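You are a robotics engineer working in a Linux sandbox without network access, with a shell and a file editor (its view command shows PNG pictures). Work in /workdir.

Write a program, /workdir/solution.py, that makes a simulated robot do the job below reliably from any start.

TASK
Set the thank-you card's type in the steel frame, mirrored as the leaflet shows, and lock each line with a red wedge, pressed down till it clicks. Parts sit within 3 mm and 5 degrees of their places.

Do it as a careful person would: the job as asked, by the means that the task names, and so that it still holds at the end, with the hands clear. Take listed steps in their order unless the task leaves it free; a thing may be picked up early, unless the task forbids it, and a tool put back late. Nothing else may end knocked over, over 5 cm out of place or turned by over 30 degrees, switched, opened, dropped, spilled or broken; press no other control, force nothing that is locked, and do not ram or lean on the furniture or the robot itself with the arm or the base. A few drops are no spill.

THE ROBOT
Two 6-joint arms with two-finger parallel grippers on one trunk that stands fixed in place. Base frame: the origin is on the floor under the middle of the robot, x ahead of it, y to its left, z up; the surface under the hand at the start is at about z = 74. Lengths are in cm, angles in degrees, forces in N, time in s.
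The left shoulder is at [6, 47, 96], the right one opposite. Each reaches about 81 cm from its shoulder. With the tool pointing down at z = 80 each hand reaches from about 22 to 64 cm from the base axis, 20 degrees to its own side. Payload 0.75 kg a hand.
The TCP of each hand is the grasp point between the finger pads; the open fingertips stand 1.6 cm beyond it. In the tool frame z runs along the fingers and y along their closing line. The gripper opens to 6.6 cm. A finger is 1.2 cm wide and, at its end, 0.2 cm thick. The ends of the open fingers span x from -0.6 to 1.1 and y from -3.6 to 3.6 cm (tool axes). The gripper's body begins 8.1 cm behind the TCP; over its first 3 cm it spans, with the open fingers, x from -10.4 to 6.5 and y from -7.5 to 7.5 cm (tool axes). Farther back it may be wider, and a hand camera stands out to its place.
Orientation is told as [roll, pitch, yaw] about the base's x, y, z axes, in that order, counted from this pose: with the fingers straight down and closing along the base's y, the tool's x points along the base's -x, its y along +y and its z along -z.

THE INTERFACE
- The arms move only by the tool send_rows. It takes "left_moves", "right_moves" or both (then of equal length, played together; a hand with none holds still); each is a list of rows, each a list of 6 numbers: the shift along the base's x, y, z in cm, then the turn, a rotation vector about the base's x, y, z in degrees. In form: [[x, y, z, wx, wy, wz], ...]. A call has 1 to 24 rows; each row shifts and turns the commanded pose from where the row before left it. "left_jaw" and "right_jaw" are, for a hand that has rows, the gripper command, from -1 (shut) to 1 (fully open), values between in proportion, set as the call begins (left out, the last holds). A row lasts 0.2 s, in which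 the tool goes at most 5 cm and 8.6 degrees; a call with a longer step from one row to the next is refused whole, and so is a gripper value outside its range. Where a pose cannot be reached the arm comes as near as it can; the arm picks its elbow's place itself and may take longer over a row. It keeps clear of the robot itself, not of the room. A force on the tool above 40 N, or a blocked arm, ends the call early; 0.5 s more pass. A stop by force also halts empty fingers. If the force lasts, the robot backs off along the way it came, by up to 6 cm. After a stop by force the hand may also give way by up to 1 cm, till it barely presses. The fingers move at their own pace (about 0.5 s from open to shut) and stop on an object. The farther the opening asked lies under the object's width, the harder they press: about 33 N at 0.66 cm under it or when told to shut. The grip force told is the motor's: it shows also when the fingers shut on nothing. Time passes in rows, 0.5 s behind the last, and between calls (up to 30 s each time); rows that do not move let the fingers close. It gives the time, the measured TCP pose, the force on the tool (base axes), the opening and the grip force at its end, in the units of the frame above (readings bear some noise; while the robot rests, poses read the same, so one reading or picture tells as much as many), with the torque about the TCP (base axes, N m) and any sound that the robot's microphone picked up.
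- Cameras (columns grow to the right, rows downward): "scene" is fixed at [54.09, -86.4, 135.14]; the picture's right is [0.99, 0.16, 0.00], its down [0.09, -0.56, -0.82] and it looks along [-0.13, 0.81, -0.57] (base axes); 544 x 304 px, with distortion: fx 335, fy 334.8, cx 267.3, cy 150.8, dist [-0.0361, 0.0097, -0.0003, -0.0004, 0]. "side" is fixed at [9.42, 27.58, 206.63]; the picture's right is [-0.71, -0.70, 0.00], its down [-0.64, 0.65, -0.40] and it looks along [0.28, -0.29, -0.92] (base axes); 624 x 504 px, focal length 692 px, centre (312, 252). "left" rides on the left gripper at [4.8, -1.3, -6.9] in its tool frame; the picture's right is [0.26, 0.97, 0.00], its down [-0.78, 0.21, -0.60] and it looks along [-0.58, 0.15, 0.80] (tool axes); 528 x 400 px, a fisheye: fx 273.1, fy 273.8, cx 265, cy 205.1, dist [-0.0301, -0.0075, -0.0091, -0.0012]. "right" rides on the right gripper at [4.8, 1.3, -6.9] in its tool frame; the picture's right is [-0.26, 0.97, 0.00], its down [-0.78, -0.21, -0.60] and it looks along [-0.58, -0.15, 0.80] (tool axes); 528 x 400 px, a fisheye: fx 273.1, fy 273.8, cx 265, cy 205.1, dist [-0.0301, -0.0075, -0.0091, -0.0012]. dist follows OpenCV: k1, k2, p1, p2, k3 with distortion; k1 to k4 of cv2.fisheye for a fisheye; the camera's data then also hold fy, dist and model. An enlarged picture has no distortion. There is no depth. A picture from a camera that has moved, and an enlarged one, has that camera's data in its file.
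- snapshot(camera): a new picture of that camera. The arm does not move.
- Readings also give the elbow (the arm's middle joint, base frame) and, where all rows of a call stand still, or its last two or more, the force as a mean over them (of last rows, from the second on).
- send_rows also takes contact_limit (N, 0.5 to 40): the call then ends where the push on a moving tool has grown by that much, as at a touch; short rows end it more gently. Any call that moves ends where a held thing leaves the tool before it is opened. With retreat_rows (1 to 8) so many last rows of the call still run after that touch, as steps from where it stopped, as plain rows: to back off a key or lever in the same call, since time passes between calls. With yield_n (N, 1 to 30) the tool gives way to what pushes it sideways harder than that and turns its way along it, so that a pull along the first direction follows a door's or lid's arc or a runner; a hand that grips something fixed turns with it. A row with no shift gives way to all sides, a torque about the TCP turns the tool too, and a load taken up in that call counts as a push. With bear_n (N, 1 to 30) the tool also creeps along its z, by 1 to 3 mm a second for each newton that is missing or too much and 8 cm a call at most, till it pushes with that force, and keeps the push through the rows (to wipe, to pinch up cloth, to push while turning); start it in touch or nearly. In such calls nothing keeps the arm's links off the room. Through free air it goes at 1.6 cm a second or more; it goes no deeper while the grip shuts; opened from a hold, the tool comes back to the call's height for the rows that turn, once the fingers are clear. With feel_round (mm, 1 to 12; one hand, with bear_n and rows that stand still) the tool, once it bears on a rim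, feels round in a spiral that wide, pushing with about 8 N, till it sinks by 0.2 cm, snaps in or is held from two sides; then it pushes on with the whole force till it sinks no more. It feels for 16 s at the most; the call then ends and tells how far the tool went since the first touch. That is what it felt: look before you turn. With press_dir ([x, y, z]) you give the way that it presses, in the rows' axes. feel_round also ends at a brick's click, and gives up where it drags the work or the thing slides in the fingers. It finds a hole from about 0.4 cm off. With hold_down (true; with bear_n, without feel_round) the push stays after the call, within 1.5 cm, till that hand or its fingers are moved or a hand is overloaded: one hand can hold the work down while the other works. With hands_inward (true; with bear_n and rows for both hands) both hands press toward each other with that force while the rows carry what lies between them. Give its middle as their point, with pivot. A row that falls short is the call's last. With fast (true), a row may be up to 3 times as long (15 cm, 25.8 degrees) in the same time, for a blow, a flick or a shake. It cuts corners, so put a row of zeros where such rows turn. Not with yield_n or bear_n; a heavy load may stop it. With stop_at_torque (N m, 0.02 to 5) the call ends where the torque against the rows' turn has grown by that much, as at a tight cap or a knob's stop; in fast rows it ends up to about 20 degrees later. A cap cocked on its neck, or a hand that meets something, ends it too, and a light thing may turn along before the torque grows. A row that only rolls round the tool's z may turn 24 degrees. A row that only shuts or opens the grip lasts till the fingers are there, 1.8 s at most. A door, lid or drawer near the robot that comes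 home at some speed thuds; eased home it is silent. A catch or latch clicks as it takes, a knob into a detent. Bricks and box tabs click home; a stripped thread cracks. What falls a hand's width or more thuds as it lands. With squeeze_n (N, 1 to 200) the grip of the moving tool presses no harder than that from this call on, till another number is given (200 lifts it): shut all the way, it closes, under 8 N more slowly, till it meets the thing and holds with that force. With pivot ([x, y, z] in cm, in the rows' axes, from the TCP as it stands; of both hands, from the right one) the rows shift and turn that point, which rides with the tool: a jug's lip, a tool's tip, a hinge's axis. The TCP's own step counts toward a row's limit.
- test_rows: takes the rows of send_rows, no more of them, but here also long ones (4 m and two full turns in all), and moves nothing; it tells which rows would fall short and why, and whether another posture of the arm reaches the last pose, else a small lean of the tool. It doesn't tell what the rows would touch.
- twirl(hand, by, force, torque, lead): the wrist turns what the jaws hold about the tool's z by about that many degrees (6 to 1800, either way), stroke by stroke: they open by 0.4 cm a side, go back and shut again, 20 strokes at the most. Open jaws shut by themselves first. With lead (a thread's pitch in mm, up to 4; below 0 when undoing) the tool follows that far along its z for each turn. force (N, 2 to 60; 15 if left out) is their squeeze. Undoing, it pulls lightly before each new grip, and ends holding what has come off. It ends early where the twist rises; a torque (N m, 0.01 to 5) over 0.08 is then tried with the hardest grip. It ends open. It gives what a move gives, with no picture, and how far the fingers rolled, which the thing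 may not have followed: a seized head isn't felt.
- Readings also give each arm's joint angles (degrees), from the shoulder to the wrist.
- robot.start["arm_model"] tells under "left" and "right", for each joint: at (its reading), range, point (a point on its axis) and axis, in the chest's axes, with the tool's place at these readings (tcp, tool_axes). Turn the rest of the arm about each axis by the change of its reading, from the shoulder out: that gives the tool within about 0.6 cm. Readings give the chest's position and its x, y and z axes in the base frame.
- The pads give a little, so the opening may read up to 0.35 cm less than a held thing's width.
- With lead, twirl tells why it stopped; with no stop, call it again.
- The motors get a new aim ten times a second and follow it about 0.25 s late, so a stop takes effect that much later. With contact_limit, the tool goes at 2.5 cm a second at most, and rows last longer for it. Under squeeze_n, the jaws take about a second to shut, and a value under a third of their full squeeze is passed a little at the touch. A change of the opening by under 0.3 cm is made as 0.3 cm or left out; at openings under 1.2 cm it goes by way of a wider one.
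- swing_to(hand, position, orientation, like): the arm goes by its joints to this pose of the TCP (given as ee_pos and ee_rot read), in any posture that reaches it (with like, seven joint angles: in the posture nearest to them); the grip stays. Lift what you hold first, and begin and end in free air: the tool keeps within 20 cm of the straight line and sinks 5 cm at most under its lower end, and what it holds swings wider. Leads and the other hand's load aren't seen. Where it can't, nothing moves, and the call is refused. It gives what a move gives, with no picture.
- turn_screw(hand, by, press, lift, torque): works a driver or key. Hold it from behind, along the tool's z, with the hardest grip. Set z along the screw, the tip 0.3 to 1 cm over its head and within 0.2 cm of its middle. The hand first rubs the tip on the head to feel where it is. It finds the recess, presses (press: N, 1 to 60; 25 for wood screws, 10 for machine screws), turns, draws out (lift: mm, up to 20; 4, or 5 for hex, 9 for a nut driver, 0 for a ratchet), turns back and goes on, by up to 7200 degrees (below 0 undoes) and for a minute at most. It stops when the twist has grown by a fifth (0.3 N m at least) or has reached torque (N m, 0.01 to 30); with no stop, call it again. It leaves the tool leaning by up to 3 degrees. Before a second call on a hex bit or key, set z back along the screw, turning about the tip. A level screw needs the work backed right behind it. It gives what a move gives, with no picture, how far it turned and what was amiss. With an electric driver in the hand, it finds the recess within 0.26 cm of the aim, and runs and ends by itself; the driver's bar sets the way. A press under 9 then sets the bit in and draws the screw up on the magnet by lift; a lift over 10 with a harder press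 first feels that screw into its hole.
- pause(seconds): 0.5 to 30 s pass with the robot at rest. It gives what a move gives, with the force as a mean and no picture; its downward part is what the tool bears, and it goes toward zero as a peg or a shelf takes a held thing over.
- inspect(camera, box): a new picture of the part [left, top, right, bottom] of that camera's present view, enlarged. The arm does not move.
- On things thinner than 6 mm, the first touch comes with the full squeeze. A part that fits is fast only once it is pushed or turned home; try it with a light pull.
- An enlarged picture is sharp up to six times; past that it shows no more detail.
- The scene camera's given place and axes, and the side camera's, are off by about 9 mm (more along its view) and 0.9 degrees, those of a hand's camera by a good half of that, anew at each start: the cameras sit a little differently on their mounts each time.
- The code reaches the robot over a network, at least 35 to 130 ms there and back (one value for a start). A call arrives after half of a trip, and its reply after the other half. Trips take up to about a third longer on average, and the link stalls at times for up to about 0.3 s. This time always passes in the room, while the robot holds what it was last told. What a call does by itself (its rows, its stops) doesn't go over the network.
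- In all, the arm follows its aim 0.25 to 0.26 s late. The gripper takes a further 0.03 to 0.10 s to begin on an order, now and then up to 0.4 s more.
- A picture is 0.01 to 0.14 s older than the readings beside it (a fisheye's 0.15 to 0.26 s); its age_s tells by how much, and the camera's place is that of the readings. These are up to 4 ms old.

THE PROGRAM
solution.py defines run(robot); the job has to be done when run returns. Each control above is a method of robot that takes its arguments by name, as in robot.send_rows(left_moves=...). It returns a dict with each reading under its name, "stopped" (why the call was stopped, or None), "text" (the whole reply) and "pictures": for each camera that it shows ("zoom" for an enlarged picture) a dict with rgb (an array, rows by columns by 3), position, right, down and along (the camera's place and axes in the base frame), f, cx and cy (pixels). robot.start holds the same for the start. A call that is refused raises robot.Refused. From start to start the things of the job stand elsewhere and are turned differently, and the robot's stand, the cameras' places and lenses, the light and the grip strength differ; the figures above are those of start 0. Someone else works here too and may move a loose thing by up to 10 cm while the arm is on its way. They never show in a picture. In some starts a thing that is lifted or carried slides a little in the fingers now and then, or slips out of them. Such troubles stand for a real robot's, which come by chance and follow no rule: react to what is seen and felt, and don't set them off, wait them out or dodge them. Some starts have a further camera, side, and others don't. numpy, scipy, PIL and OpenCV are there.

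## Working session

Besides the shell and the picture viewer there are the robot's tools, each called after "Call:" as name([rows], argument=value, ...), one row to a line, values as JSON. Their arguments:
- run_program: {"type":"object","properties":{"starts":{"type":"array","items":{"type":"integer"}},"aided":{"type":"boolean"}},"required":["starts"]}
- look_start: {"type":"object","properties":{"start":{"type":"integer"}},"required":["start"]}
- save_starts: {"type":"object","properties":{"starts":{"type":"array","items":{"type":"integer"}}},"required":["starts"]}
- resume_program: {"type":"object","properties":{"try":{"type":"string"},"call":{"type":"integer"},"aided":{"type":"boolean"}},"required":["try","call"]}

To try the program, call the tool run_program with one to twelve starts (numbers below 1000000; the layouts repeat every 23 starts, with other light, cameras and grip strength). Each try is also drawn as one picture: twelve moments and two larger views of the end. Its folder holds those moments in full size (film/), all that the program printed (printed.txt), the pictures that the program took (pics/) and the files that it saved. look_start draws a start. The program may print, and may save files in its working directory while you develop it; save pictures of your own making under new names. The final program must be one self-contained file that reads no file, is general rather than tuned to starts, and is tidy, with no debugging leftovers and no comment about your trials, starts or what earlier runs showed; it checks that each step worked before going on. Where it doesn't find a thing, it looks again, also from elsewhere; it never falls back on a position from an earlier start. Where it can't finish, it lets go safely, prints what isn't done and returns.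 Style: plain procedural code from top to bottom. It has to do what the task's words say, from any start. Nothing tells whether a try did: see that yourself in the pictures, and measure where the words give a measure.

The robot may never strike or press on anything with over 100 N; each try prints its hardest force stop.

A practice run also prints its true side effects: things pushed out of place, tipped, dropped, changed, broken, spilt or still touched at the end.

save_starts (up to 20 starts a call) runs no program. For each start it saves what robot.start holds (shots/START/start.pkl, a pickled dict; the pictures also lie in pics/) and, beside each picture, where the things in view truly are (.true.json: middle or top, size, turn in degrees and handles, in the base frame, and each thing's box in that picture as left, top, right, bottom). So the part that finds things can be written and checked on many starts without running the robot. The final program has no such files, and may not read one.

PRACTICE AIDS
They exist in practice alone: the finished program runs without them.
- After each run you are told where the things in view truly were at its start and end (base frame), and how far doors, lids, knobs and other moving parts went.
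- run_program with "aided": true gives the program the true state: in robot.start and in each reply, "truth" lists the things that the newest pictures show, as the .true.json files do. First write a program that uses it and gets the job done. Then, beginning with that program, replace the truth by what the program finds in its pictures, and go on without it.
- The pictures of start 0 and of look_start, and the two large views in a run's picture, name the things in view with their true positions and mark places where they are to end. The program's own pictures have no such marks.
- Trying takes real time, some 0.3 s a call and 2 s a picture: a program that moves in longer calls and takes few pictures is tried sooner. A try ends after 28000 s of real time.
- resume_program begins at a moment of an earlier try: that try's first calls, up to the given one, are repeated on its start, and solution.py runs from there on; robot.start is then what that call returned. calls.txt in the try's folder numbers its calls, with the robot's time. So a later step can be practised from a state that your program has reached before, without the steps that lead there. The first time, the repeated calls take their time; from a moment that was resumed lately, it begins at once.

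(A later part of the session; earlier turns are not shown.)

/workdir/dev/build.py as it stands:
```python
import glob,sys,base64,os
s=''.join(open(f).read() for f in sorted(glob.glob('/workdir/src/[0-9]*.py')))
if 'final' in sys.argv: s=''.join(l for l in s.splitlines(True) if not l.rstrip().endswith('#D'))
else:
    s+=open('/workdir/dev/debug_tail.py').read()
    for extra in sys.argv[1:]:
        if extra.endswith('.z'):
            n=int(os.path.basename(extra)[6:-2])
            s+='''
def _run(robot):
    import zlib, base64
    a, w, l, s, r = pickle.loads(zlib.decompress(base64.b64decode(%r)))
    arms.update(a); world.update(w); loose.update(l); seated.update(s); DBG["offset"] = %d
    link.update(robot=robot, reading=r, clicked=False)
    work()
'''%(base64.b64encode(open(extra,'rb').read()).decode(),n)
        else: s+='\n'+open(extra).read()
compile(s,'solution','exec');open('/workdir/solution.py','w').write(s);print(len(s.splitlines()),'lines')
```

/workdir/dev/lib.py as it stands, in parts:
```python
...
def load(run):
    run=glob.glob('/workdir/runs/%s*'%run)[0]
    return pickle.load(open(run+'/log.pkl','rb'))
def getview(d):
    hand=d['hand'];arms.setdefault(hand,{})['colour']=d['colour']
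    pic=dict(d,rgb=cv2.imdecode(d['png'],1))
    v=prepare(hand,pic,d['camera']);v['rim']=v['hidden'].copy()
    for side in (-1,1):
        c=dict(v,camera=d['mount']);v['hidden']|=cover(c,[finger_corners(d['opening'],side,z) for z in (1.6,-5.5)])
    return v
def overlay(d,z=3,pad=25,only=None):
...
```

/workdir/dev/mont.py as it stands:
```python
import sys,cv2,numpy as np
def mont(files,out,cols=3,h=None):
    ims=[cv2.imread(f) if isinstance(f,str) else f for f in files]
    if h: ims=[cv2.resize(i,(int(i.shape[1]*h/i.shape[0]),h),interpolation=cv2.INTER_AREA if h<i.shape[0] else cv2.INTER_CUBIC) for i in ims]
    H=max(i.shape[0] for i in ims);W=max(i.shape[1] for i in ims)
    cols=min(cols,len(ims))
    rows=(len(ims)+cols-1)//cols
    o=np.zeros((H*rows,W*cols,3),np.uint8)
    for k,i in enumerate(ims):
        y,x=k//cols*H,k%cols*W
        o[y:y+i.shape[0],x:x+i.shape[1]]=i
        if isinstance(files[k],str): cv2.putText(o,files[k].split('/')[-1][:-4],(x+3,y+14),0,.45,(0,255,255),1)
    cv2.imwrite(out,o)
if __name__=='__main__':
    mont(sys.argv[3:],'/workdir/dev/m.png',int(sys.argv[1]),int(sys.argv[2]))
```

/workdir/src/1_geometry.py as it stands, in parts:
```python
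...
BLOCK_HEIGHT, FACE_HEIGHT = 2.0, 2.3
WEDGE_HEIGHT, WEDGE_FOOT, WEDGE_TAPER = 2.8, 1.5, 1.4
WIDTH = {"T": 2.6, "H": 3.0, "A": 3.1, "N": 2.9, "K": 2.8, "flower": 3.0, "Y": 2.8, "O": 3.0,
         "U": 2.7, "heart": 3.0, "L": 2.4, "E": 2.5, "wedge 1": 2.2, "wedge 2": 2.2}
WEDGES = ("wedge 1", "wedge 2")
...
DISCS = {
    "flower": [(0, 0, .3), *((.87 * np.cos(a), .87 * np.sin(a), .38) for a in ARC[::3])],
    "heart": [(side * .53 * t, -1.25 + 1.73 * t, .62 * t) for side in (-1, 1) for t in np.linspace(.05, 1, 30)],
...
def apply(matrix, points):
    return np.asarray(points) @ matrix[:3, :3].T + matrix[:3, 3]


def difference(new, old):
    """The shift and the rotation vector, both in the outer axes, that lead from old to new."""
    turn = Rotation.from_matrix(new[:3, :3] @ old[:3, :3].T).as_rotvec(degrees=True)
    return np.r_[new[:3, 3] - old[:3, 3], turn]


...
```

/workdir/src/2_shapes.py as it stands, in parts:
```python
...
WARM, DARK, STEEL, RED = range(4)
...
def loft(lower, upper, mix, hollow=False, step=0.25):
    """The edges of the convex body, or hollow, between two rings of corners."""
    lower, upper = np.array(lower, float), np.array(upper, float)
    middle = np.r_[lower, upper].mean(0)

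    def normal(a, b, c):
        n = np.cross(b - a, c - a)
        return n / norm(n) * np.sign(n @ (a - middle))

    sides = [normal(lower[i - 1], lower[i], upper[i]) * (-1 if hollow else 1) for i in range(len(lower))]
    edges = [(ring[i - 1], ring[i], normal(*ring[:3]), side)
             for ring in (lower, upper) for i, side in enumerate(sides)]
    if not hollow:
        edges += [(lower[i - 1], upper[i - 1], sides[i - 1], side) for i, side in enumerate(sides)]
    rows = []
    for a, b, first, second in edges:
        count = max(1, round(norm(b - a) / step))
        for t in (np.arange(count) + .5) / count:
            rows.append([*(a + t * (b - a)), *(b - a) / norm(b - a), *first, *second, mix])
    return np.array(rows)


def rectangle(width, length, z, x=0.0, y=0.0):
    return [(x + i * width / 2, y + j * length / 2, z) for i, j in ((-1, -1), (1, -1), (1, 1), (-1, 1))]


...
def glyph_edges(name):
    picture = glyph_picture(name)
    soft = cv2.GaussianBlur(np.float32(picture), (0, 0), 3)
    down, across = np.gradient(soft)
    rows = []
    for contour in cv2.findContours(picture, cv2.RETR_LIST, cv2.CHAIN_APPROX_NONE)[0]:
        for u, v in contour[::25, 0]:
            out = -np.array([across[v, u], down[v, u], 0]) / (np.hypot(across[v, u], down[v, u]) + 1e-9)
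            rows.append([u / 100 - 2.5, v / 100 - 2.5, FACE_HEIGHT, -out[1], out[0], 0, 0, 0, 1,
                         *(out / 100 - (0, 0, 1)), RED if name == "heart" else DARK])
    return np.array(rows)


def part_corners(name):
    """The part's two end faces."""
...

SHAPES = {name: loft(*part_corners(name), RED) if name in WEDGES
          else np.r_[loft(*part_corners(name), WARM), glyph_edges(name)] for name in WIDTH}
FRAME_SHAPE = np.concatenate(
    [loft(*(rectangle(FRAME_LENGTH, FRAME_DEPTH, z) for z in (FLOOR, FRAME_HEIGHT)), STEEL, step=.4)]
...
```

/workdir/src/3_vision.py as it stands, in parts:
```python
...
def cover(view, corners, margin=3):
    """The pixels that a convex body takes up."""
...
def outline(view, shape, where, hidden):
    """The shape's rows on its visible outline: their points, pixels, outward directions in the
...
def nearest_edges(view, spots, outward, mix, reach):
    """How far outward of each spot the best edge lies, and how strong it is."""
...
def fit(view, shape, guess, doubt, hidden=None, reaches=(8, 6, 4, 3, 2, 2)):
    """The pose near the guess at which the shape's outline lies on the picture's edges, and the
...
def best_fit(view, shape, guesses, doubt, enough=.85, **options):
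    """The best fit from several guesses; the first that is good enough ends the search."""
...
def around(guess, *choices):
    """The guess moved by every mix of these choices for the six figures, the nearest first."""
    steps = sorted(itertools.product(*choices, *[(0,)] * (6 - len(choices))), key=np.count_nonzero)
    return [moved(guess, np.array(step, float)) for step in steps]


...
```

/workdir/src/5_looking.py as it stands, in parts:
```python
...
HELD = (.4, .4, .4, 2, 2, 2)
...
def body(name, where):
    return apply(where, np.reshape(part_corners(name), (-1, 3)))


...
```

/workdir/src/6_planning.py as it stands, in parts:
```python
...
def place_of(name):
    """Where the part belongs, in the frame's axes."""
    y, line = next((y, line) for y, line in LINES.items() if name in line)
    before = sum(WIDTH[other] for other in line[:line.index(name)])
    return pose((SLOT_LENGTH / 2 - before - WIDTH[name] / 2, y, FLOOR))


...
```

View /workdir/dev/m.png

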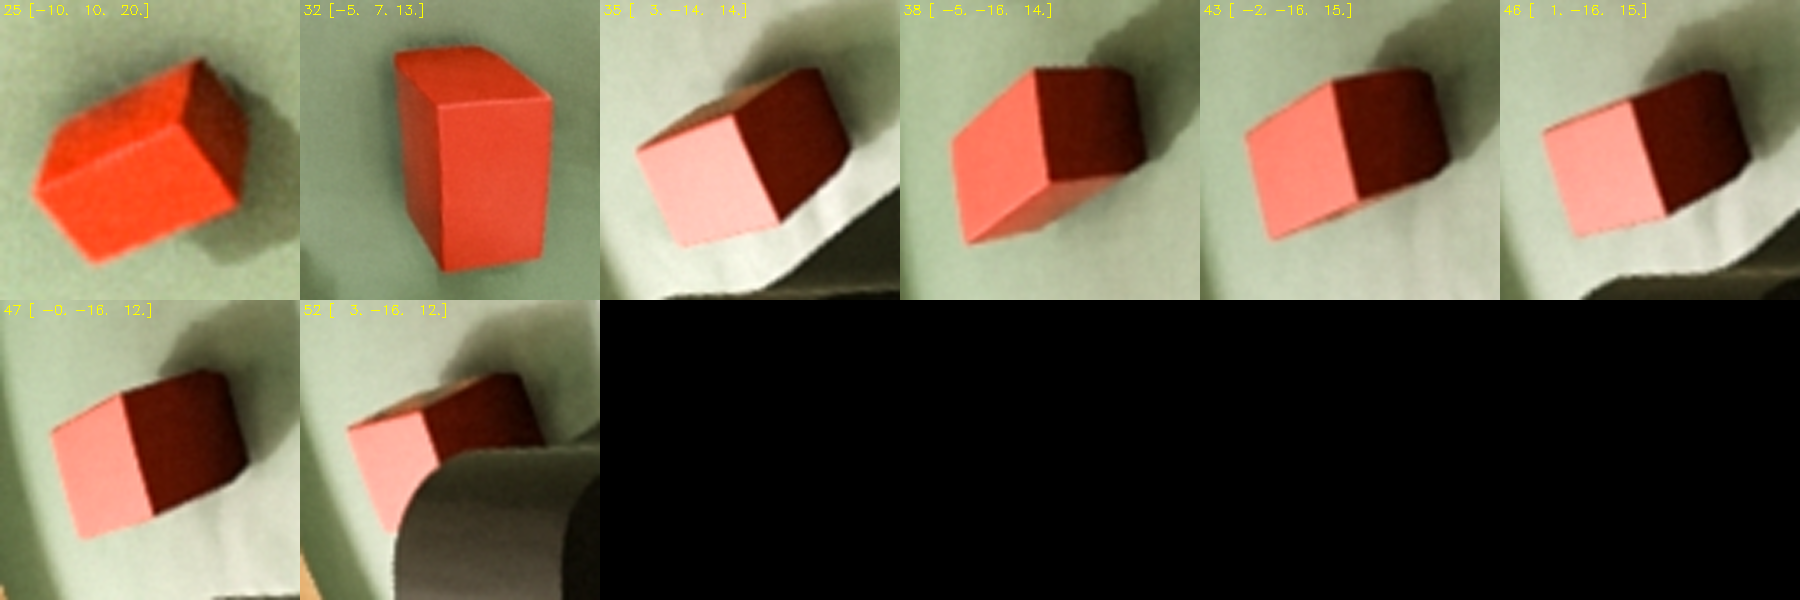

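```bash
cd /workdir && python3 - <<'E'
p='src/2_shapes.py';s=open(p).read()
old=s[s.index('            rows.append([u / 100 - 2.5'):s.index('    return np.array(rows)\n\n\ndef part_corners')]
new='''            for z, up in ((FACE_HEIGHT, 1), (BLOCK_HEIGHT, -1)):
                rows.append([u / 100 - 2.5, v / 100 - 2.5, z, -out[1], out[0], 0, 0, 0, up, *out,
                             RED if name == "heart" else DARK])
'''
s=s.replace(old,new);open(p,'w').write(s)
p='src/1_geometry.py';s=open(p).read()
s=s.replace('"flower": [(0, 0, .3),','"flower": [(0, 0, .7),');open(p,'w').write(s)
E
cat > /tmp/a.py <<'E'
exec(open('/workdir/dev/lib.py').read())
L=load('011_start0')
V=[(getview(L['views'][i]),L['views'][i]['loose']['wedge 1']) for i in (32,35,38,43,46,47,27)]
for foot in (1.4,1.6,1.7,1.8,1.9,2.0):
    row=[]
    for taper in (.3,.4,.5,.6,.8,1.0):
        WEDGE_FOOT,WEDGE_TAPER=foot,taper
        sh=loft(*part_corners('wedge 1'),RED,step=.08);e=[]
        for v,w in V:
            w,s=fit(v,sh,w,(1,1,1,2,2,5))
            rows,P,uv,n,g=outline(v,sh,w,v['hidden']);off,st=nearest_edges(v,uv,n,sh[rows,12].astype(int),2)
            e.append(np.mean(np.minimum(off**2,1.5)))
        row.append(np.mean(e))
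    print(foot,np.round(np.array(row)*100,1))
for i,d in enumerate(L['views']):
    v=getview(d)
    for name,where,share,hid in d['fits']:
        if name in SHAPES and name not in WEDGES:
            w,s=fit(v,SHAPES[name],where,HELD,np.unpackbits(hid).reshape(v['hidden'].shape)>0)
            print(i,name,'%.2f %.2f'%(share,s),difference(w,where))
E
python3 /tmp/a.py
```

```text
1.4 [14.8 12.8 12.  13.2 21.1 32.8]
1.6 [14.4 12.  10.4 10.3 17.2 22.7]
1.7 [15.  12.1 10.4 10.3 13.1 15. ]
1.8 [15.7 12.8 11.5 11.2 10.7 11.4]
1.9 [16.7 13.6 12.9 13.  12.  12.1]
2.0 [17.5 16.  15.3 15.  14.1 14.2]
29 Y 0.82 0.94 [-0.    0.    0.01  0.01  0.11 -0.01]
30 Y 0.65 0.79 [-0.01 -0.01 -0.03  0.25  0.07 -0.04]
31 K 0.82 0.92 [-0.   -0.    0.01 -0.03  0.31 -0.09]
32 K 0.71 0.81 [-0.   -0.    0.01 -0.02  0.11 -0.22]
33 T 0.84 0.94 [-0.   -0.    0.   -0.01  0.09  0.21]
34 T 0.76 0.87 [ 0.    0.   -0.    0.42 -0.1   0.02]
37 T 0.97 0.96 [ 0.01 -0.01 -0.02 -0.22 -0.48 -0.03]
38 T 0.85 0.85 [ 0.01  0.    0.    0.17 -0.15  0.01]
39 T 0.83 0.83 [ 0.01  0.   -0.    0.11 -0.17  0.05]
40 H 0.78 0.90 [-0.    0.   -0.01 -0.25  0.02  0.1 ]
41 H 0.67 0.79 [-0.   -0.    0.    0.1   0.16  0.02]
42 H 0.92 0.93 [ 0.    0.    0.02 -0.03 -0.03  0.07]
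43 H 0.78 0.82 [-0.    0.01  0.03  0.21  0.07 -0.14]
43 T 0.61 0.72 [-0.   -0.02 -0.04 -0.04 -0.13  0.13]
44 H 0.80 0.83 [ 0.    0.01  0.03  0.19  0.   -0.11]
45 A 0.91 0.90 [ 0.01 -0.01  0.01 -0.12 -0.21 -0.03]
46 A 0.79 0.78 [ 0.01 -0.    0.01 -0.02 -0.24 -0.01]
46 H 0.52 0.66 [-0.03 -0.1  -0.12  0.5   0.13 -0.03]
47 A 0.80 0.78 [ 0.01  0.    0.02  0.05 -0.19  0.02]
48 N 0.74 0.88 [-0.    0.    0.02 -0.12  0.73 -0.1 ]
49 N 0.60 0.70 [-0.    0.    0.    0.29  0.3   0.21]
50 N 0.86 0.88 [-0.    0.    0.02  0.13  0.09 -0.02]
51 N 0.71 0.77 [ 0.01  0.01  0.04  0.11  0.06 -0.02]
51 A 0.70 0.85 [ 0.   -0.02 -0.02 -0.43 -0.15  0.1 ]
52 N 0.68 0.73 [-0.01  0.01 -0.01  0.34  0.06 -0.04]
53 K 0.92 0.92 [ 0.   -0.01  0.03 -0.18  0.01  0.05]
54 K 0.73 0.75 [ 0.   -0.01  0.02 -0.16 -0.    0.03]
54 N 0.49 0.66 [-0.04 -0.11 -0.16  0.54  0.12 -0.44]
55 K 0.67 0.69 [-0.   -0.    0.01  0.01  0.1   0.04]
56 flower 0.63 0.84 [-0.01  0.   -0.    0.    0.15  0.09]
58 flower 0.63 0.84 [-0.01  0.    0.01 -0.05  0.21 -0.07]
60 flower 0.65 0.86 [-0.01  0.    0.01  0.    0.27 -0.2 ]
62 flower 0.62 0.84 [-0.01  0.    0.01  0.02  0.3   0.13]
```

```bash
cd /workdir && sed -i 's/WEDGE_HEIGHT, WEDGE_FOOT, WEDGE_TAPER = 2.8, 1.5, 1.4/WEDGE_HEIGHT, WEDGE_FOOT, WEDGE_TAPER = 2.8, 1.7, 0.6/' src/1_geometry.py && sed -i 's/        if share < .7:\n            del loose/X/' src/7_skills.py && python3 dev/build.py runs/011_start0/state_322.z; tail -3 runs/011_start0/calls.txt
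```

```text
1325 lines
361 584.7 s send_rows
362 585.9 s pause
363 585.9 s snapshot
```

Call:
resume_program(try="011_start0", call=322, aided=true)

```text
start 0: the program ran to its end; ended at 781 s after 182 calls; force stops 0; side effects: ty wedge0 is still touched; ty wedge0 does not stay where it was left; picture: runs/012_start0/film.png
truly, at the start (base frame, cm): letter t block middle [56.2, -23.8, 75.2], turned -81.0 degrees; letter h block middle [46.5, 13.0, 75.2], turned 88.0 degrees; letter a block middle [55.3, -41.0, 75.2], turned -93.0 degrees; letter n block middle [44.5, 22.9, 75.2], turned 6.0 degrees; letter k block middle [62.1, -24.4, 75.2], turned -93.0 degrees; flower block middle [54.9, 14.1, 75.2], turned -161.0 degrees; letter y block middle [37.9, -5.0, 75.2], turned 125.0 degrees; letter o block middle [35.9, -33.5, 75.2], turned -69.0 degrees; letter u block middle [52.1, 6.1, 75.2], turned -94.0 degrees; heart block middle [44.2, -43.1, 75.2], turned -130.0 degrees; locking wedge middle [40.3, -16.5, 75.4], turned -75.0 degrees; locking wedge middle [65.1, 4.8, 75.4], turned 8.0 degrees; printing frame middle [54.5, -10.0, 74.8], turned -90.0 degrees; letter l block middle [56.5, -34.0, 75.2], turned -85.0 degrees; letter e block middle [56.5, 21.5, 75.2], turned 82.0 degrees
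truly, at the end (base frame, cm): letter t block middle [50.0, -20.9, 75.8], turned -91.0 degrees; letter h block middle [50.0, -18.1, 75.8], turned -91.0 degrees; letter a block middle [50.0, -15.0, 75.8], turned -91.0 degrees; letter n block middle [50.1, -12.0, 75.8], turned -90.0 degrees; letter k block middle [50.1, -9.1, 75.8], turned -90.0 degrees; flower block middle [44.2, -20.7, 75.8], turned 89.0 degrees; letter y block middle [44.3, -17.8, 75.8], turned -91.0 degrees; letter o block middle [44.3, -14.9, 75.8], turned 89.0 degrees; letter u block middle [44.4, -12.1, 75.8], turned -91.0 degrees; heart block middle [44.4, -9.2, 75.8], turned -91.0 degrees; locking wedge middle [50.1, -5.0, 78.3], turned -91.0 degrees; locking wedge middle [65.1, 4.8, 75.4], turned 8.0 degrees; printing frame middle [48.7, -13.8, 74.8], turned -91.0 degrees; letter e block middle [56.5, 21.5, 75.2], turned 82.0 degrees; letter l block middle [56.5, -34.0, 75.2], turned -85.0 degrees; paper pad middle [59.0, 44.0, 74.6], turned -95.0 degrees
t was")
<run_path>.Trouble: the frame is not where it was

During handling of the above exception, another exception occurred:

Traceback (most recent call last):
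  File "solution.py", line 1306, in run
    try: _run(Spy(robot))
         ~~~~^^^^^^^^^^^^
  File "solution.py", line 1325, in _run
    work()
    ~~~~^^
  File "solution.py", line 1261, in work
    persist(set_part, name)
    ~~~~~~~^^^^^^^^^^^^^^^^
  File "solution.py", line 1225, in persist
    recover()
    ~~~~~~~^^
  File "solution.py", line 1210, in recover
    raise Trouble("still holding")
<run_path>.Trouble: still holding

calls 182 views 23 real 469 sim 780.9 troubles 1
```

```bash
cd /workdir && grep -v "^ *File\|^    [a-z~]" runs/012_start0/log.txt | cut -c1-150 | grep -v "at grip\|shut\| put\|checkpoint"; cat > /tmp/a.py <<'E'
exec(open('/workdir/dev/lib.py').read())
L=load('012_start0')
n=len(L['views'])
mont([overlay(L['views'][i],2,200) for i in (n-1,n-3,n-4,n-9)],'dev/m.png',2,700)
E
python3 /tmp/a.py
```

```text
 509 #322 v-1 plan flower 0.83 left grip 90.00 0.00 to [35. -2.] -89.84
 520 #326 v0 take flower 0.82 [-0.06  0.03 -0.08 -0.    0.02 -0.02]
 532 #334 v1 held flower 0.81 [ 0.03  0.01 -0.11 -0.19  0.46  0.1 ]
 548 #343 v2 take flower 0.83 [-0.01 -0.08  0.32 -0.01  0.    0.02]
 559 #351 v3 held flower 0.70 [-0.02 -0.    0.03 -0.12 -0.04  0.42]
 559 #351 v3 frame 0.69 [-0.09  0.06  0.01 -0.    0.03 -0.03]
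 560 #352 v3    ready [-0.69  0.26  1.48  4.84  0.02  0.11] [2.2, 2.2, 3.4]
 562 #353 v3    down [-0.7   0.24  0.74  4.74 -0.03  0.01] [1.1, 1.2, 2.5]
 563 #354 v3    wall [-0.66 -0.1   0.83  5.21 -0.04 -0.46] [8.5, 3.4, -4.9]
 565 #355 v3    floor [-0.72 -0.04  0.01 -0.13 -0.24 -0.24] [-8.3, -3.6, 6.1]
 567 #356 v3    slid [-0.03 -0.06  0.11 -0.04 -0.16  0.09] [8.4, 5.2, -6.3]
 569 #359 v4 held flower 0.67 [-0.02 -0.01 -0.01 -0.12 -0.27  0.39]
 569 #359 v4 frame 0.71 [ 0.02  0.09  0.2  -0.07 -0.05 -0.01]
 569 #359 v4 IN flower [ 0.07 -0.09 -0.06 -0.18 -0.37 -0.31]
 576 #365 v5 take Y 0.94 [-0.18 -0.01  0.14  0.    0.01  0.21]
 586 #373 v6 held Y 0.87 [ 0.05 -0.04 -0.01  0.24  0.36  0.25]
 586 #373 v6 frame 0.64 [-0.02 -0.12 -0.    0.02  0.01 -0.14]
 586 #373 v6 before flower 0.66 [-0.04 -0.    0.01 -0.01 -0.01  0.06]
 592 #378 v6    ready [-0.78  0.22  1.46  4.71  0.09 -0.14] [1.4, 1.4, -6.3]
 593 #379 v6    down [-0.72  0.33  0.66  5.04 -0.12  0.16] [-3.0, -1.8, 3.5]
 594 #380 v6    wall [-0.77  0.01  0.73  5.33 -0.15  0.06] [9.2, 4.4, -5.5]
 596 #381 v6    floor [-0.67  0.   -0.07  0.39 -0.23  0.27] [-9.1, -4.5, 4.7]
 598 #382 v6    slid [-0.05 -0.01  0.21  0.27  0.22  0.58] [8.0, 5.9, -5.6]
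 600 #385 v7 held Y 0.86 [ 0.03  0.   -0.03  0.16  0.27  0.11]
 600 #385 v7 frame 0.73 [ 0.03  0.21  0.26  0.06 -0.1   0.13]
 600 #385 v7 IN Y [ 0.12 -0.13  0.   -0.03  0.45  0.43]
 616 #392 v8 take O 0.86 [-0.28  0.14  0.11 -0.   -0.   -0.44]
 633 #400 v9 held O 0.83 [-0.05 -0.03 -0.03 -0.08  0.04  0.18]
 633 #400 v9 frame 0.66 [ 0.   -0.14  0.02 -0.03 -0.01 -0.08]
 633 #400 v9 before Y 0.59 [-0.01  0.    0.01 -0.01 -0.   -0.06]
 638 #404 v9    ready [-0.8   0.24  1.53  4.72  0.12  0.32] [-4.2, -1.3, -2.0]
 639 #405 v9    down [-0.78  0.4   0.85  5.22  0.12  0.43] [-2.0, -0.8, 2.9]
 641 #406 v9    wall [-0.72  0.03  0.94  5.49  0.29 -0.15] [8.7, 4.1, -5.7]
 643 #407 v9    floor [-0.61  0.01 -0.    0.23  0.21 -0.34] [-9.6, -4.6, 3.9]
 644 #408 v9    slid [ 0.04 -0.02  0.1  -0.06  0.33  0.36] [7.9, 6.5, -5.1]
 646 #411 v10 held O 0.83 [ 0.01  0.01  0.01 -0.19  0.06  0.08]
 646 #411 v10 frame 0.70 [ 0.06  0.2   0.22 -0.04 -0.06  0.32]
 646 #411 v10 IN O [ 0.2  -0.07 -0.08  0.02  0.51 -0.31]
 650 #414 v10 plan U 1.00 left grip 90.00 15.00 to [35. -4.] -89.64
 659 #418 v11 take U 0.92 [-0.15  0.    0.09 -0.    0.03 -0.24]
 670 #427 v12 held U 0.80 [ 0.04  0.01 -0.02 -0.06  0.58 -0.52]
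 686 #436 v13 take U 0.94 [-0.08 -0.36  0.19  0.    0.01 -0.89]
 694 #442 v14 held U 0.86 [ 0.02 -0.01 -0.03  0.07  0.18  0.12]
 694 #442 v14 frame 0.67 [-0.   -0.18  0.04 -0.03  0.08 -0.22]
 694 #442 v14 before O 0.53 [ 0.02 -0.02 -0.02  0.   -0.   -0.07]
 700 #448 v14    ready [-0.7   0.3   1.42  4.69  0.18 -0.15] [8.6, 5.7, -5.6]
 702 #449 v14    down [-0.58  0.09  0.66  4.78 -0.26  0.18] [-0.2, 0.1, 4.0]
 703 #450 v14    wall [-0.61 -0.07  0.71  5.38  0.04  0.13] [11.0, 5.5, -5.1]
 705 #451 v14    floor [-0.62 -0.09  0.07  0.11  0.06 -0.23] [-8.7, -6.3, 6.5]
 707 #452 v14    slid [ 0.07 -0.07  0.07  0.31 -0.16  0.27] [9.0, 7.6, -5.9]
 709 #455 v15 held U 0.86 [ 0.02 -0.   -0.    0.02  0.28  0.14]
 709 #455 v15 frame 0.63 [-0.04 -0.01  0.04 -0.01 -0.01 -0.08]
 709 #455 v15 IN U [ 0.07 -0.05  0.09  0.24  0.11  0.19]
 717 #461 v16 take heart 0.93 [-0.02  0.05  0.08  0.    0.    0.53]
 727 #467 v17 held heart 0.92 [ 0.   -0.04 -0.04 -0.08  0.14  0.42]
 727 #467 v17 frame 0.51 [ 0.16  0.03  0.32  0.12 -0.04  0.09]
 727 #467 v17 before U 0.51 [ 0.02 -0.05 -0.01 -0.    0.    0.12]
 729 #469 v17    ready [-0.7   0.2   1.5   4.69 -0.14 -0.13] [-0.3, -1.2, 1.9]
 731 #470 v17    down [-0.65  0.16  0.61  4.82 -0.29  0.46] [-6.6, -4.2, 3.1]
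 732 #471 v17    wall [-0.76  0.07  0.88  5.45  0.5   0.26] [10.5, 6.0, -4.9]
 734 #472 v17    floor [-0.8  -0.1  -0.16  0.03  0.28  0.1 ] [-10.2, -6.4, 2.4]
 736 #473 v17    slid [-0.04 -0.11  0.16  0.2   0.34  0.7 ] [8.8, 7.4, -5.0]
 738 #476 v18 held heart 0.94 [ 0.   -0.    0.    0.11  0.07 -0.05]
 738 #476 v18 frame 0.72 [-0.11 -0.07  0.04  0.   -0.02 -0.09]
 738 #476 v18 IN heart [-0.07 -0.01  0.47  0.22  0.54  0.84]
 742 #480 v19 held heart 0.94 [-0.   -0.    0.02  0.05  0.11  0.01]
 742 #480 v19 frame 0.57 [ 0.11  0.18  0.23  0.09 -0.05 -0.22]
 742 #480 v19 before U 0.54 [ 0.18 -0.11 -0.03  0.    0.01  0.15]
 744 #482 v19    ready [-0.79  0.34  1.48  5.22  0.09 -0.09] [0.6, -0.8, 3.7]
 745 #483 v19    down [-0.65  0.25  0.67  4.71  0.05  0.28] [-0.8, 0.0, 3.0]
 747 #484 v19    wall [-0.47 -0.11  0.53  4.81  0.01 -0.  ] [10.3, 6.1, -5.5]
 749 #485 v19    floor [-0.48 -0.2  -0.13 -0.21 -0.29  0.35] [-9.5, -6.5, 3.7]
 750 #486 v19    slid [ 0.29 -0.19 -0.13 -0.46 -0.22  0.29] [9.2, 8.1, -5.0]
 753 #489 v20 held heart 0.93 [ 0.01  0.   -0.01  0.   -0.01  0.03]
 753 #489 v20 frame 0.69 [-0.05 -0.26  0.25  0.09 -0.07  0.18]
 753 #489 v20 IN heart [ 0.03 -0.18 -0.08 -0.77 -0.07  0.11]
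 767 #496 v21 take wedge 1 0.99 [-0.18  0.14  0.2   0.   -0.   -0.07]
 781 #504 v22 held wedge 1 0.89 [-0.02 -0.02 -0.08 -0.24 -0.07 -0.06]
 781 #504 v22 frame 0.45 [-0.09  0.48  0.04 -0.02  0.01  0.17]
 781 #504 v22 TROUBLE set_part ('wedge 1',) the frame is not where it was
Traceback (most recent call last):
<run_path>.Trouble: the frame is not where it was

During handling of the above exception, another exception occurred:

Traceback (most recent call last):
<run_path>.Trouble: still holding
```

View /workdir/dev/m.png

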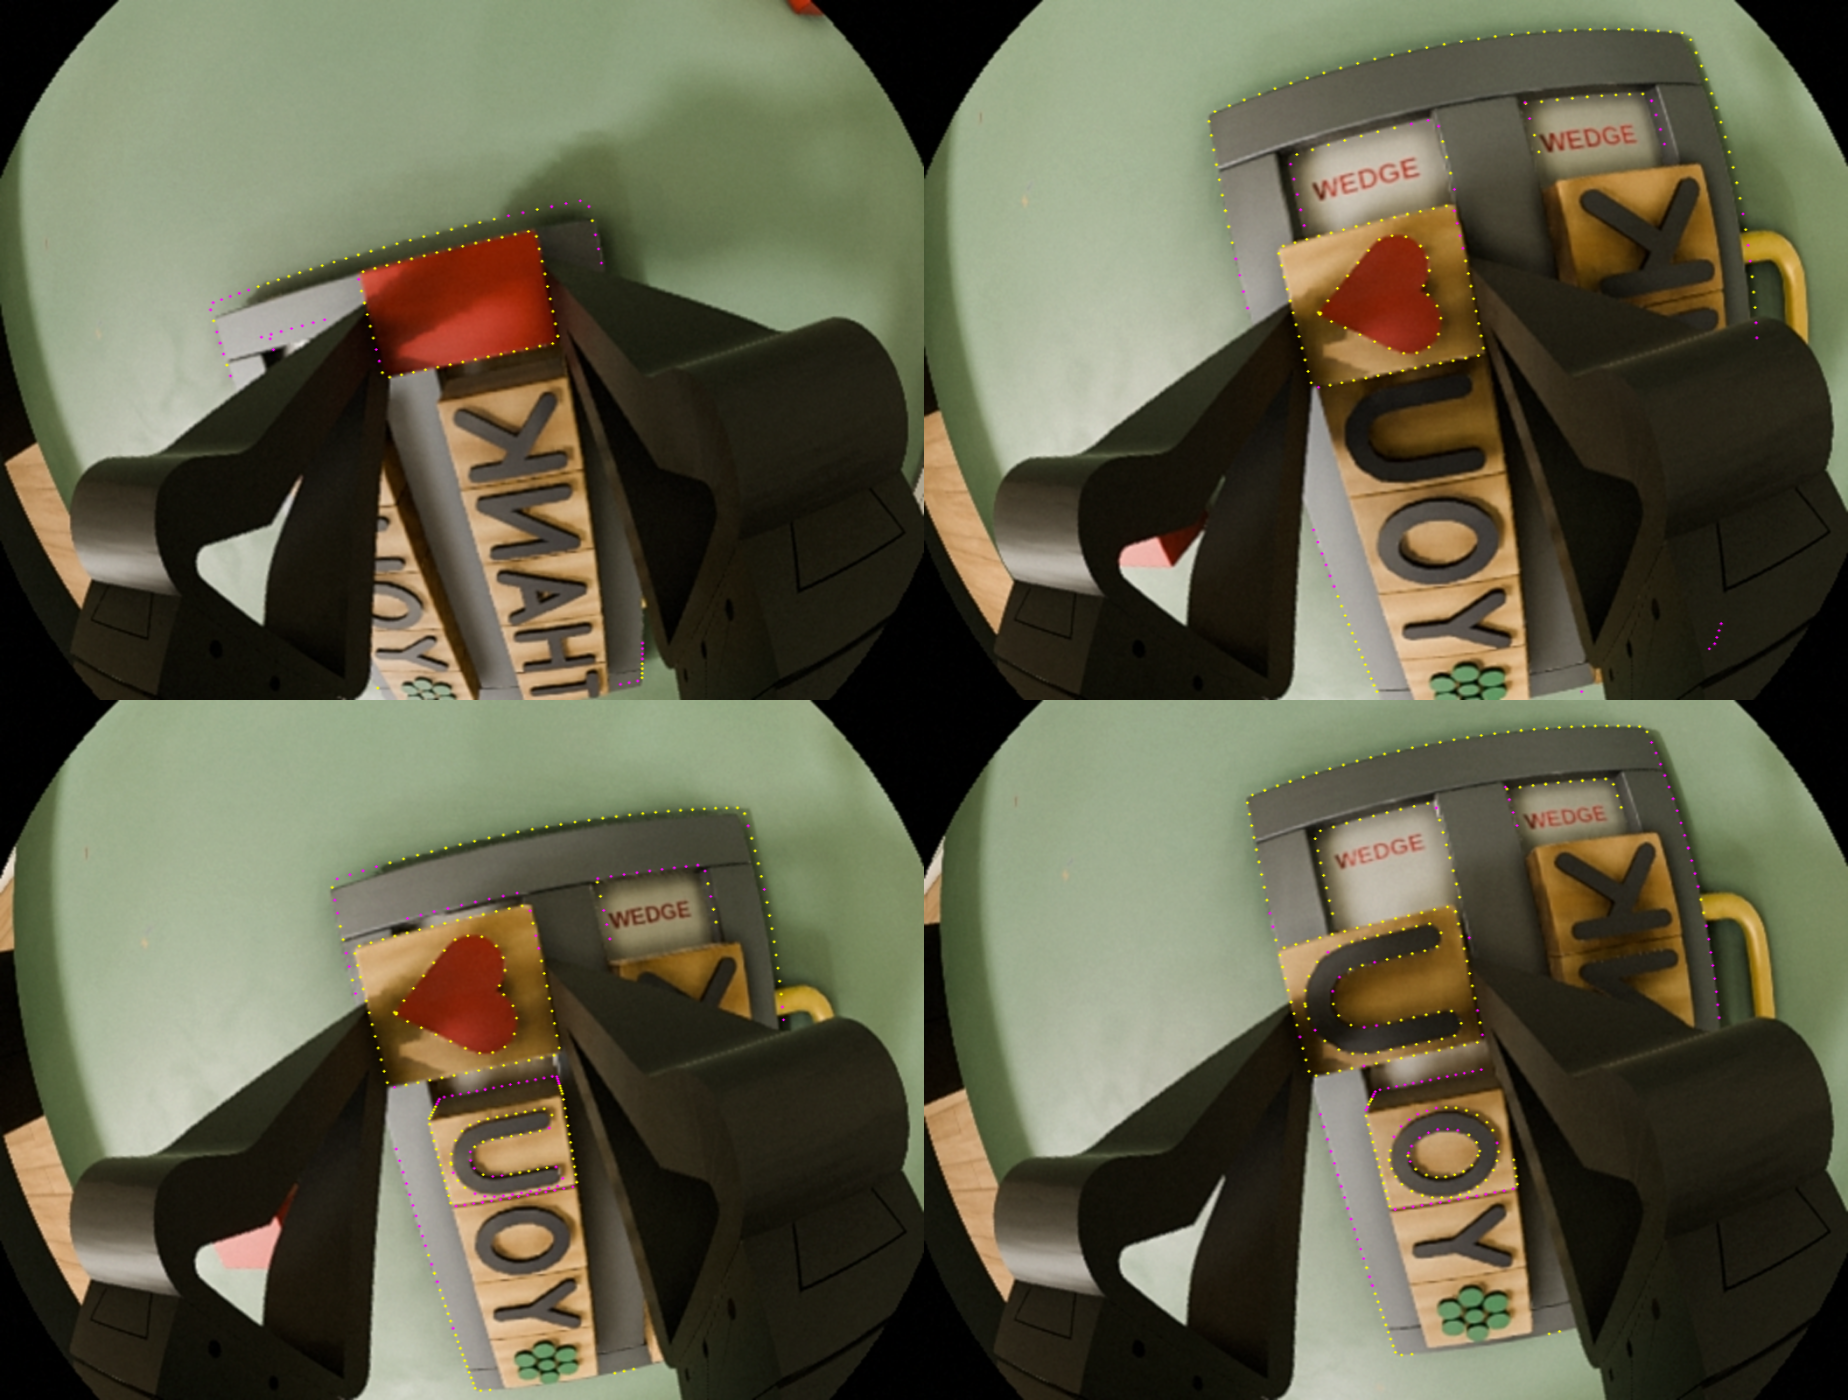

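```bash
cd /workdir && python3 - <<'E'
p='src/2_shapes.py';s=open(p).read()
s=s.replace('''SHAPES = {name: loft(*part_corners(name), RED) if name in WEDGES
          else np.r_[loft(*part_corners(name), WARM), glyph_edges(name)] for name in WIDTH}
''','''def placed(shape, where):
    return np.c_[apply(where, shape[:, :3]), (shape[:, 3:12].reshape(-1, 3) @ where[:3, :3].T).reshape(-1, 9), shape[:, 12]]


GLYPHS = {name: glyph_edges(name) for name in WIDTH if name not in WEDGES}
SHAPES = {name: np.r_[loft(*part_corners(name), WARM), GLYPHS[name]] if name in GLYPHS
          else loft(*part_corners(name), RED) for name in WIDTH}
''');open(p,'w').write(s)
E
cat > /tmp/a.py <<'E'
exec(open('/workdir/dev/lib.py').read())
# seated glyph heights relative to frame, from close views
for run in ('011_start0','012_start0'):
  L=load(run)
  for i,d in enumerate(L['views']):
    fr=[f for f in d['fits'] if f[0]=='frame']
    if not fr or not d['seated']: continue
    v=getview(d);name,F,share,hid=fr[0];hid=np.unpackbits(hid).reshape(v['hidden'].shape)>0
    h=v['hidden'].copy()
    for f in d['fits']:
        if d['held'] and f[0]==d['held'][0]: h|=cover(v,body(f[0],f[1]))
    G=np.concatenate([placed(GLYPHS[n],place_of(n)) for n in d['seated']])
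    w,s=best_fit(v,G,around(F,(0,.3,-.3),(0,.3,-.3)),(1,1,1,2,2,2),hidden=h)
    t=[t for t in d['truth'] if 'frame' in t['name']][0]
    print(i,d['held'][0],len(d['seated']),'%.2f %.2f'%(share,s),difference(inv(F)@w,np.eye(4)),F[:3,3],w[:3,3])
E
python3 /tmp/a.py
```

```text
43 H 1 0.78 0.85 [ 0.07 -0.03 -0.26 -0.12  0.21  0.22] [ 47.18 -13.55  74.  ] [ 47.15 -13.61  73.73]
44 H 1 0.78 0.86 [ 0.01 -0.02 -0.17 -0.06  0.16  0.25] [ 47.13 -13.58  73.97] [ 47.11 -13.59  73.8 ]
46 A 2 0.81 0.63 [-0.07 -0.01 -0.02 -0.04 -0.66 -0.03] [ 47.24 -13.52  74.02] [ 47.23 -13.45  73.99]
47 A 2 0.78 0.64 [-0.05  0.01 -0.13  0.16 -0.26  0.2 ] [ 47.19 -13.53  73.99] [ 47.2  -13.48  73.86]
51 N 3 0.79 0.51 [-0.02 -0.04 -0.1  -0.08 -0.81  0.19] [ 47.25 -13.54  74.05] [ 47.21 -13.52  73.96]
52 N 3 0.80 0.65 [-0.04 -0.01 -0.06  0.35 -0.62  0.16] [ 47.22 -13.53  74.01] [ 47.21 -13.48  73.94]
54 K 4 0.62 0.76 [ 0.01 -0.04 -0.13  0.13 -0.76 -0.23] [ 47.35 -13.42  74.19] [ 47.3  -13.44  74.07]
55 K 4 0.76 0.76 [ 0.03 -0.04 -0.15  0.21 -1.18  0.27] [ 47.27 -13.54  74.03] [ 47.23 -13.57  73.88]
3 flower 5 0.69 0.87 [-0.14 -0.03 -0.02 -0.33  0.47  0.34] [ 47.17 -13.48  74.01] [ 47.15 -13.34  73.99]
4 flower 5 0.71 0.72 [-0.06 -0.03 -0.26 -0.48  0.56  0.47] [ 47.19 -13.39  74.2 ] [ 47.16 -13.33  73.94]
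6 Y 6 0.64 0.79 [-0.14 -0.03  0.11 -0.07  0.35  0.35] [ 47.17 -13.51  74.  ] [ 47.15 -13.37  74.1 ]
7 Y 6 0.73 0.75 [ 0.06 -0.15 -0.14 -0.23  0.53  0.62] [ 47.2  -13.3   74.26] [ 47.05 -13.36  74.12]
9 O 7 0.66 0.79 [-0.09 -0.03  0.1  -0.35  0.36  0.29] [ 47.2  -13.44  74.02] [ 47.18 -13.35  74.12]
10 O 7 0.70 0.71 [ 0.1  -0.15 -0.09 -0.84  0.35  0.07] [ 47.26 -13.24  74.22] [ 47.11 -13.34  74.13]
14 U 8 0.67 0.71 [-0.04 -0.02  0.07 -0.14 -0.52 -0.02] [ 47.26 -13.42  74.04] [ 47.24 -13.38  74.11]
15 U 8 0.63 0.67 [-0.08 -0.05  0.08 -0.93  0.16  0.27] [ 47.22 -13.43  74.04] [ 47.17 -13.35  74.13]
17 heart 9 0.51 0.75 [ 0.25 -0.14 -0.47 -0.11 -0.92  0.06] [ 47.38 -13.4   74.32] [ 47.24 -13.65  73.85]
18 heart 9 0.72 0.60 [ 0.16 -0.   -0.18  0.07 -1.05  0.16] [ 47.27 -13.47  74.04] [ 47.27 -13.63  73.87]
19 heart 9 0.57 0.82 [ 0.36 -0.15 -0.4  -0.21 -0.82  0.29] [ 47.39 -13.28  74.23] [ 47.23 -13.64  73.83]
20 heart 9 0.69 0.62 [ 0.14 -0.13 -0.41  0.05 -0.97  0.25] [ 47.34 -13.55  74.25] [ 47.21 -13.68  73.84]
22 wedge 1 10 0.45 0.80 [ 0.5  -0.01 -0.01 -0.64 -0.69 -0.08] [ 47.25 -13.07  74.04] [ 47.24 -13.57  74.03]
```

```bash
cd /workdir && cat > /tmp/a.py <<'E'
exec(open('/workdir/dev/lib.py').read())
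V=[]
for run in ('011_start0','010_start9','010_start0'):
  L=load(run)
  for i,d in enumerate(L['views']):
    fr=[f for f in d['fits'] if f[0]=='frame']
    if not fr or len(d['seated'])>2: continue
    v=getview(d);name,F,share,hid=fr[0];hid=np.unpackbits(hid).reshape(v['hidden'].shape)>0
    if share>.7: V.append((v,F,hid))
print(len(V))
def shape(p):
    depth,ob,fl,sl,sw,y=p
    return np.concatenate([loft(*(rectangle(20,depth,z) for z in (ob,1.6)),STEEL,step=.4)]+[loft(*(rectangle(sl,sw,z,y=s*y) for z in (fl,1.6)),STEEL,True,.4) for s in (-1,1)])
def cost(p):
    sh=shape(p);e=[]
    for v,F,hid in V:
        w,s=fit(v,sh,F,(2,2,2,4,4,4),hid,reaches=(3,2,2));e.append(s)
    return np.mean(e)
p=np.array([12.56,.8,.8,16.8,3.68,2.84])
print(cost(p))
for k,vals in ((1,(0,.2,.4,.6,.7,.8,1.0)),(2,(.4,.5,.6,.7,.8,.9)),(0,(12.4,12.5,12.6,12.7)),(3,(16.6,16.7,16.8,16.9,17)),(4,(3.6,3.65,3.7,3.75,3.8)),(5,(2.8,2.825,2.85,2.875)),(1,(0,.4,.6,.7,.8,1.0)),(2,(.5,.6,.7,.8,.9))):
    r=[]
    for x in vals: q=p.copy();q[k]=x;r.append(cost(q))
    p[k]=vals[int(np.argmax(r))];print(k,vals,np.round(np.array(r)*100,1))
E
python3 /tmp/a.py
```

```text
42
0.8306370108918127
1 (0, 0.2, 0.4, 0.6, 0.7, 0.8, 1.0) [78.5 79.1 80.2 81.3 82.  83.1 82.7]
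2 (0.4, 0.5, 0.6, 0.7, 0.8, 0.9) [61.7 62.9 67.6 77.7 83.1 82. ]
0 (12.4, 12.5, 12.6, 12.7) [81.6 83.  82.3 78.9]
3 (16.6, 16.7, 16.8, 16.9, 17) [81.  82.6 83.  82.4 81.1]
4 (3.6, 3.65, 3.7, 3.75, 3.8) [78.  82.3 82.9 81.2 77. ]
5 (2.8, 2.825, 2.85, 2.875) [80.9 82.9 82.7 80.2]
1 (0, 0.4, 0.6, 0.7, 0.8, 1.0) [78.8 80.5 81.3 82.2 82.9 82.3]
2 (0.5, 0.6, 0.7, 0.8, 0.9) [64.7 71.1 79.9 82.9 80.7]
```

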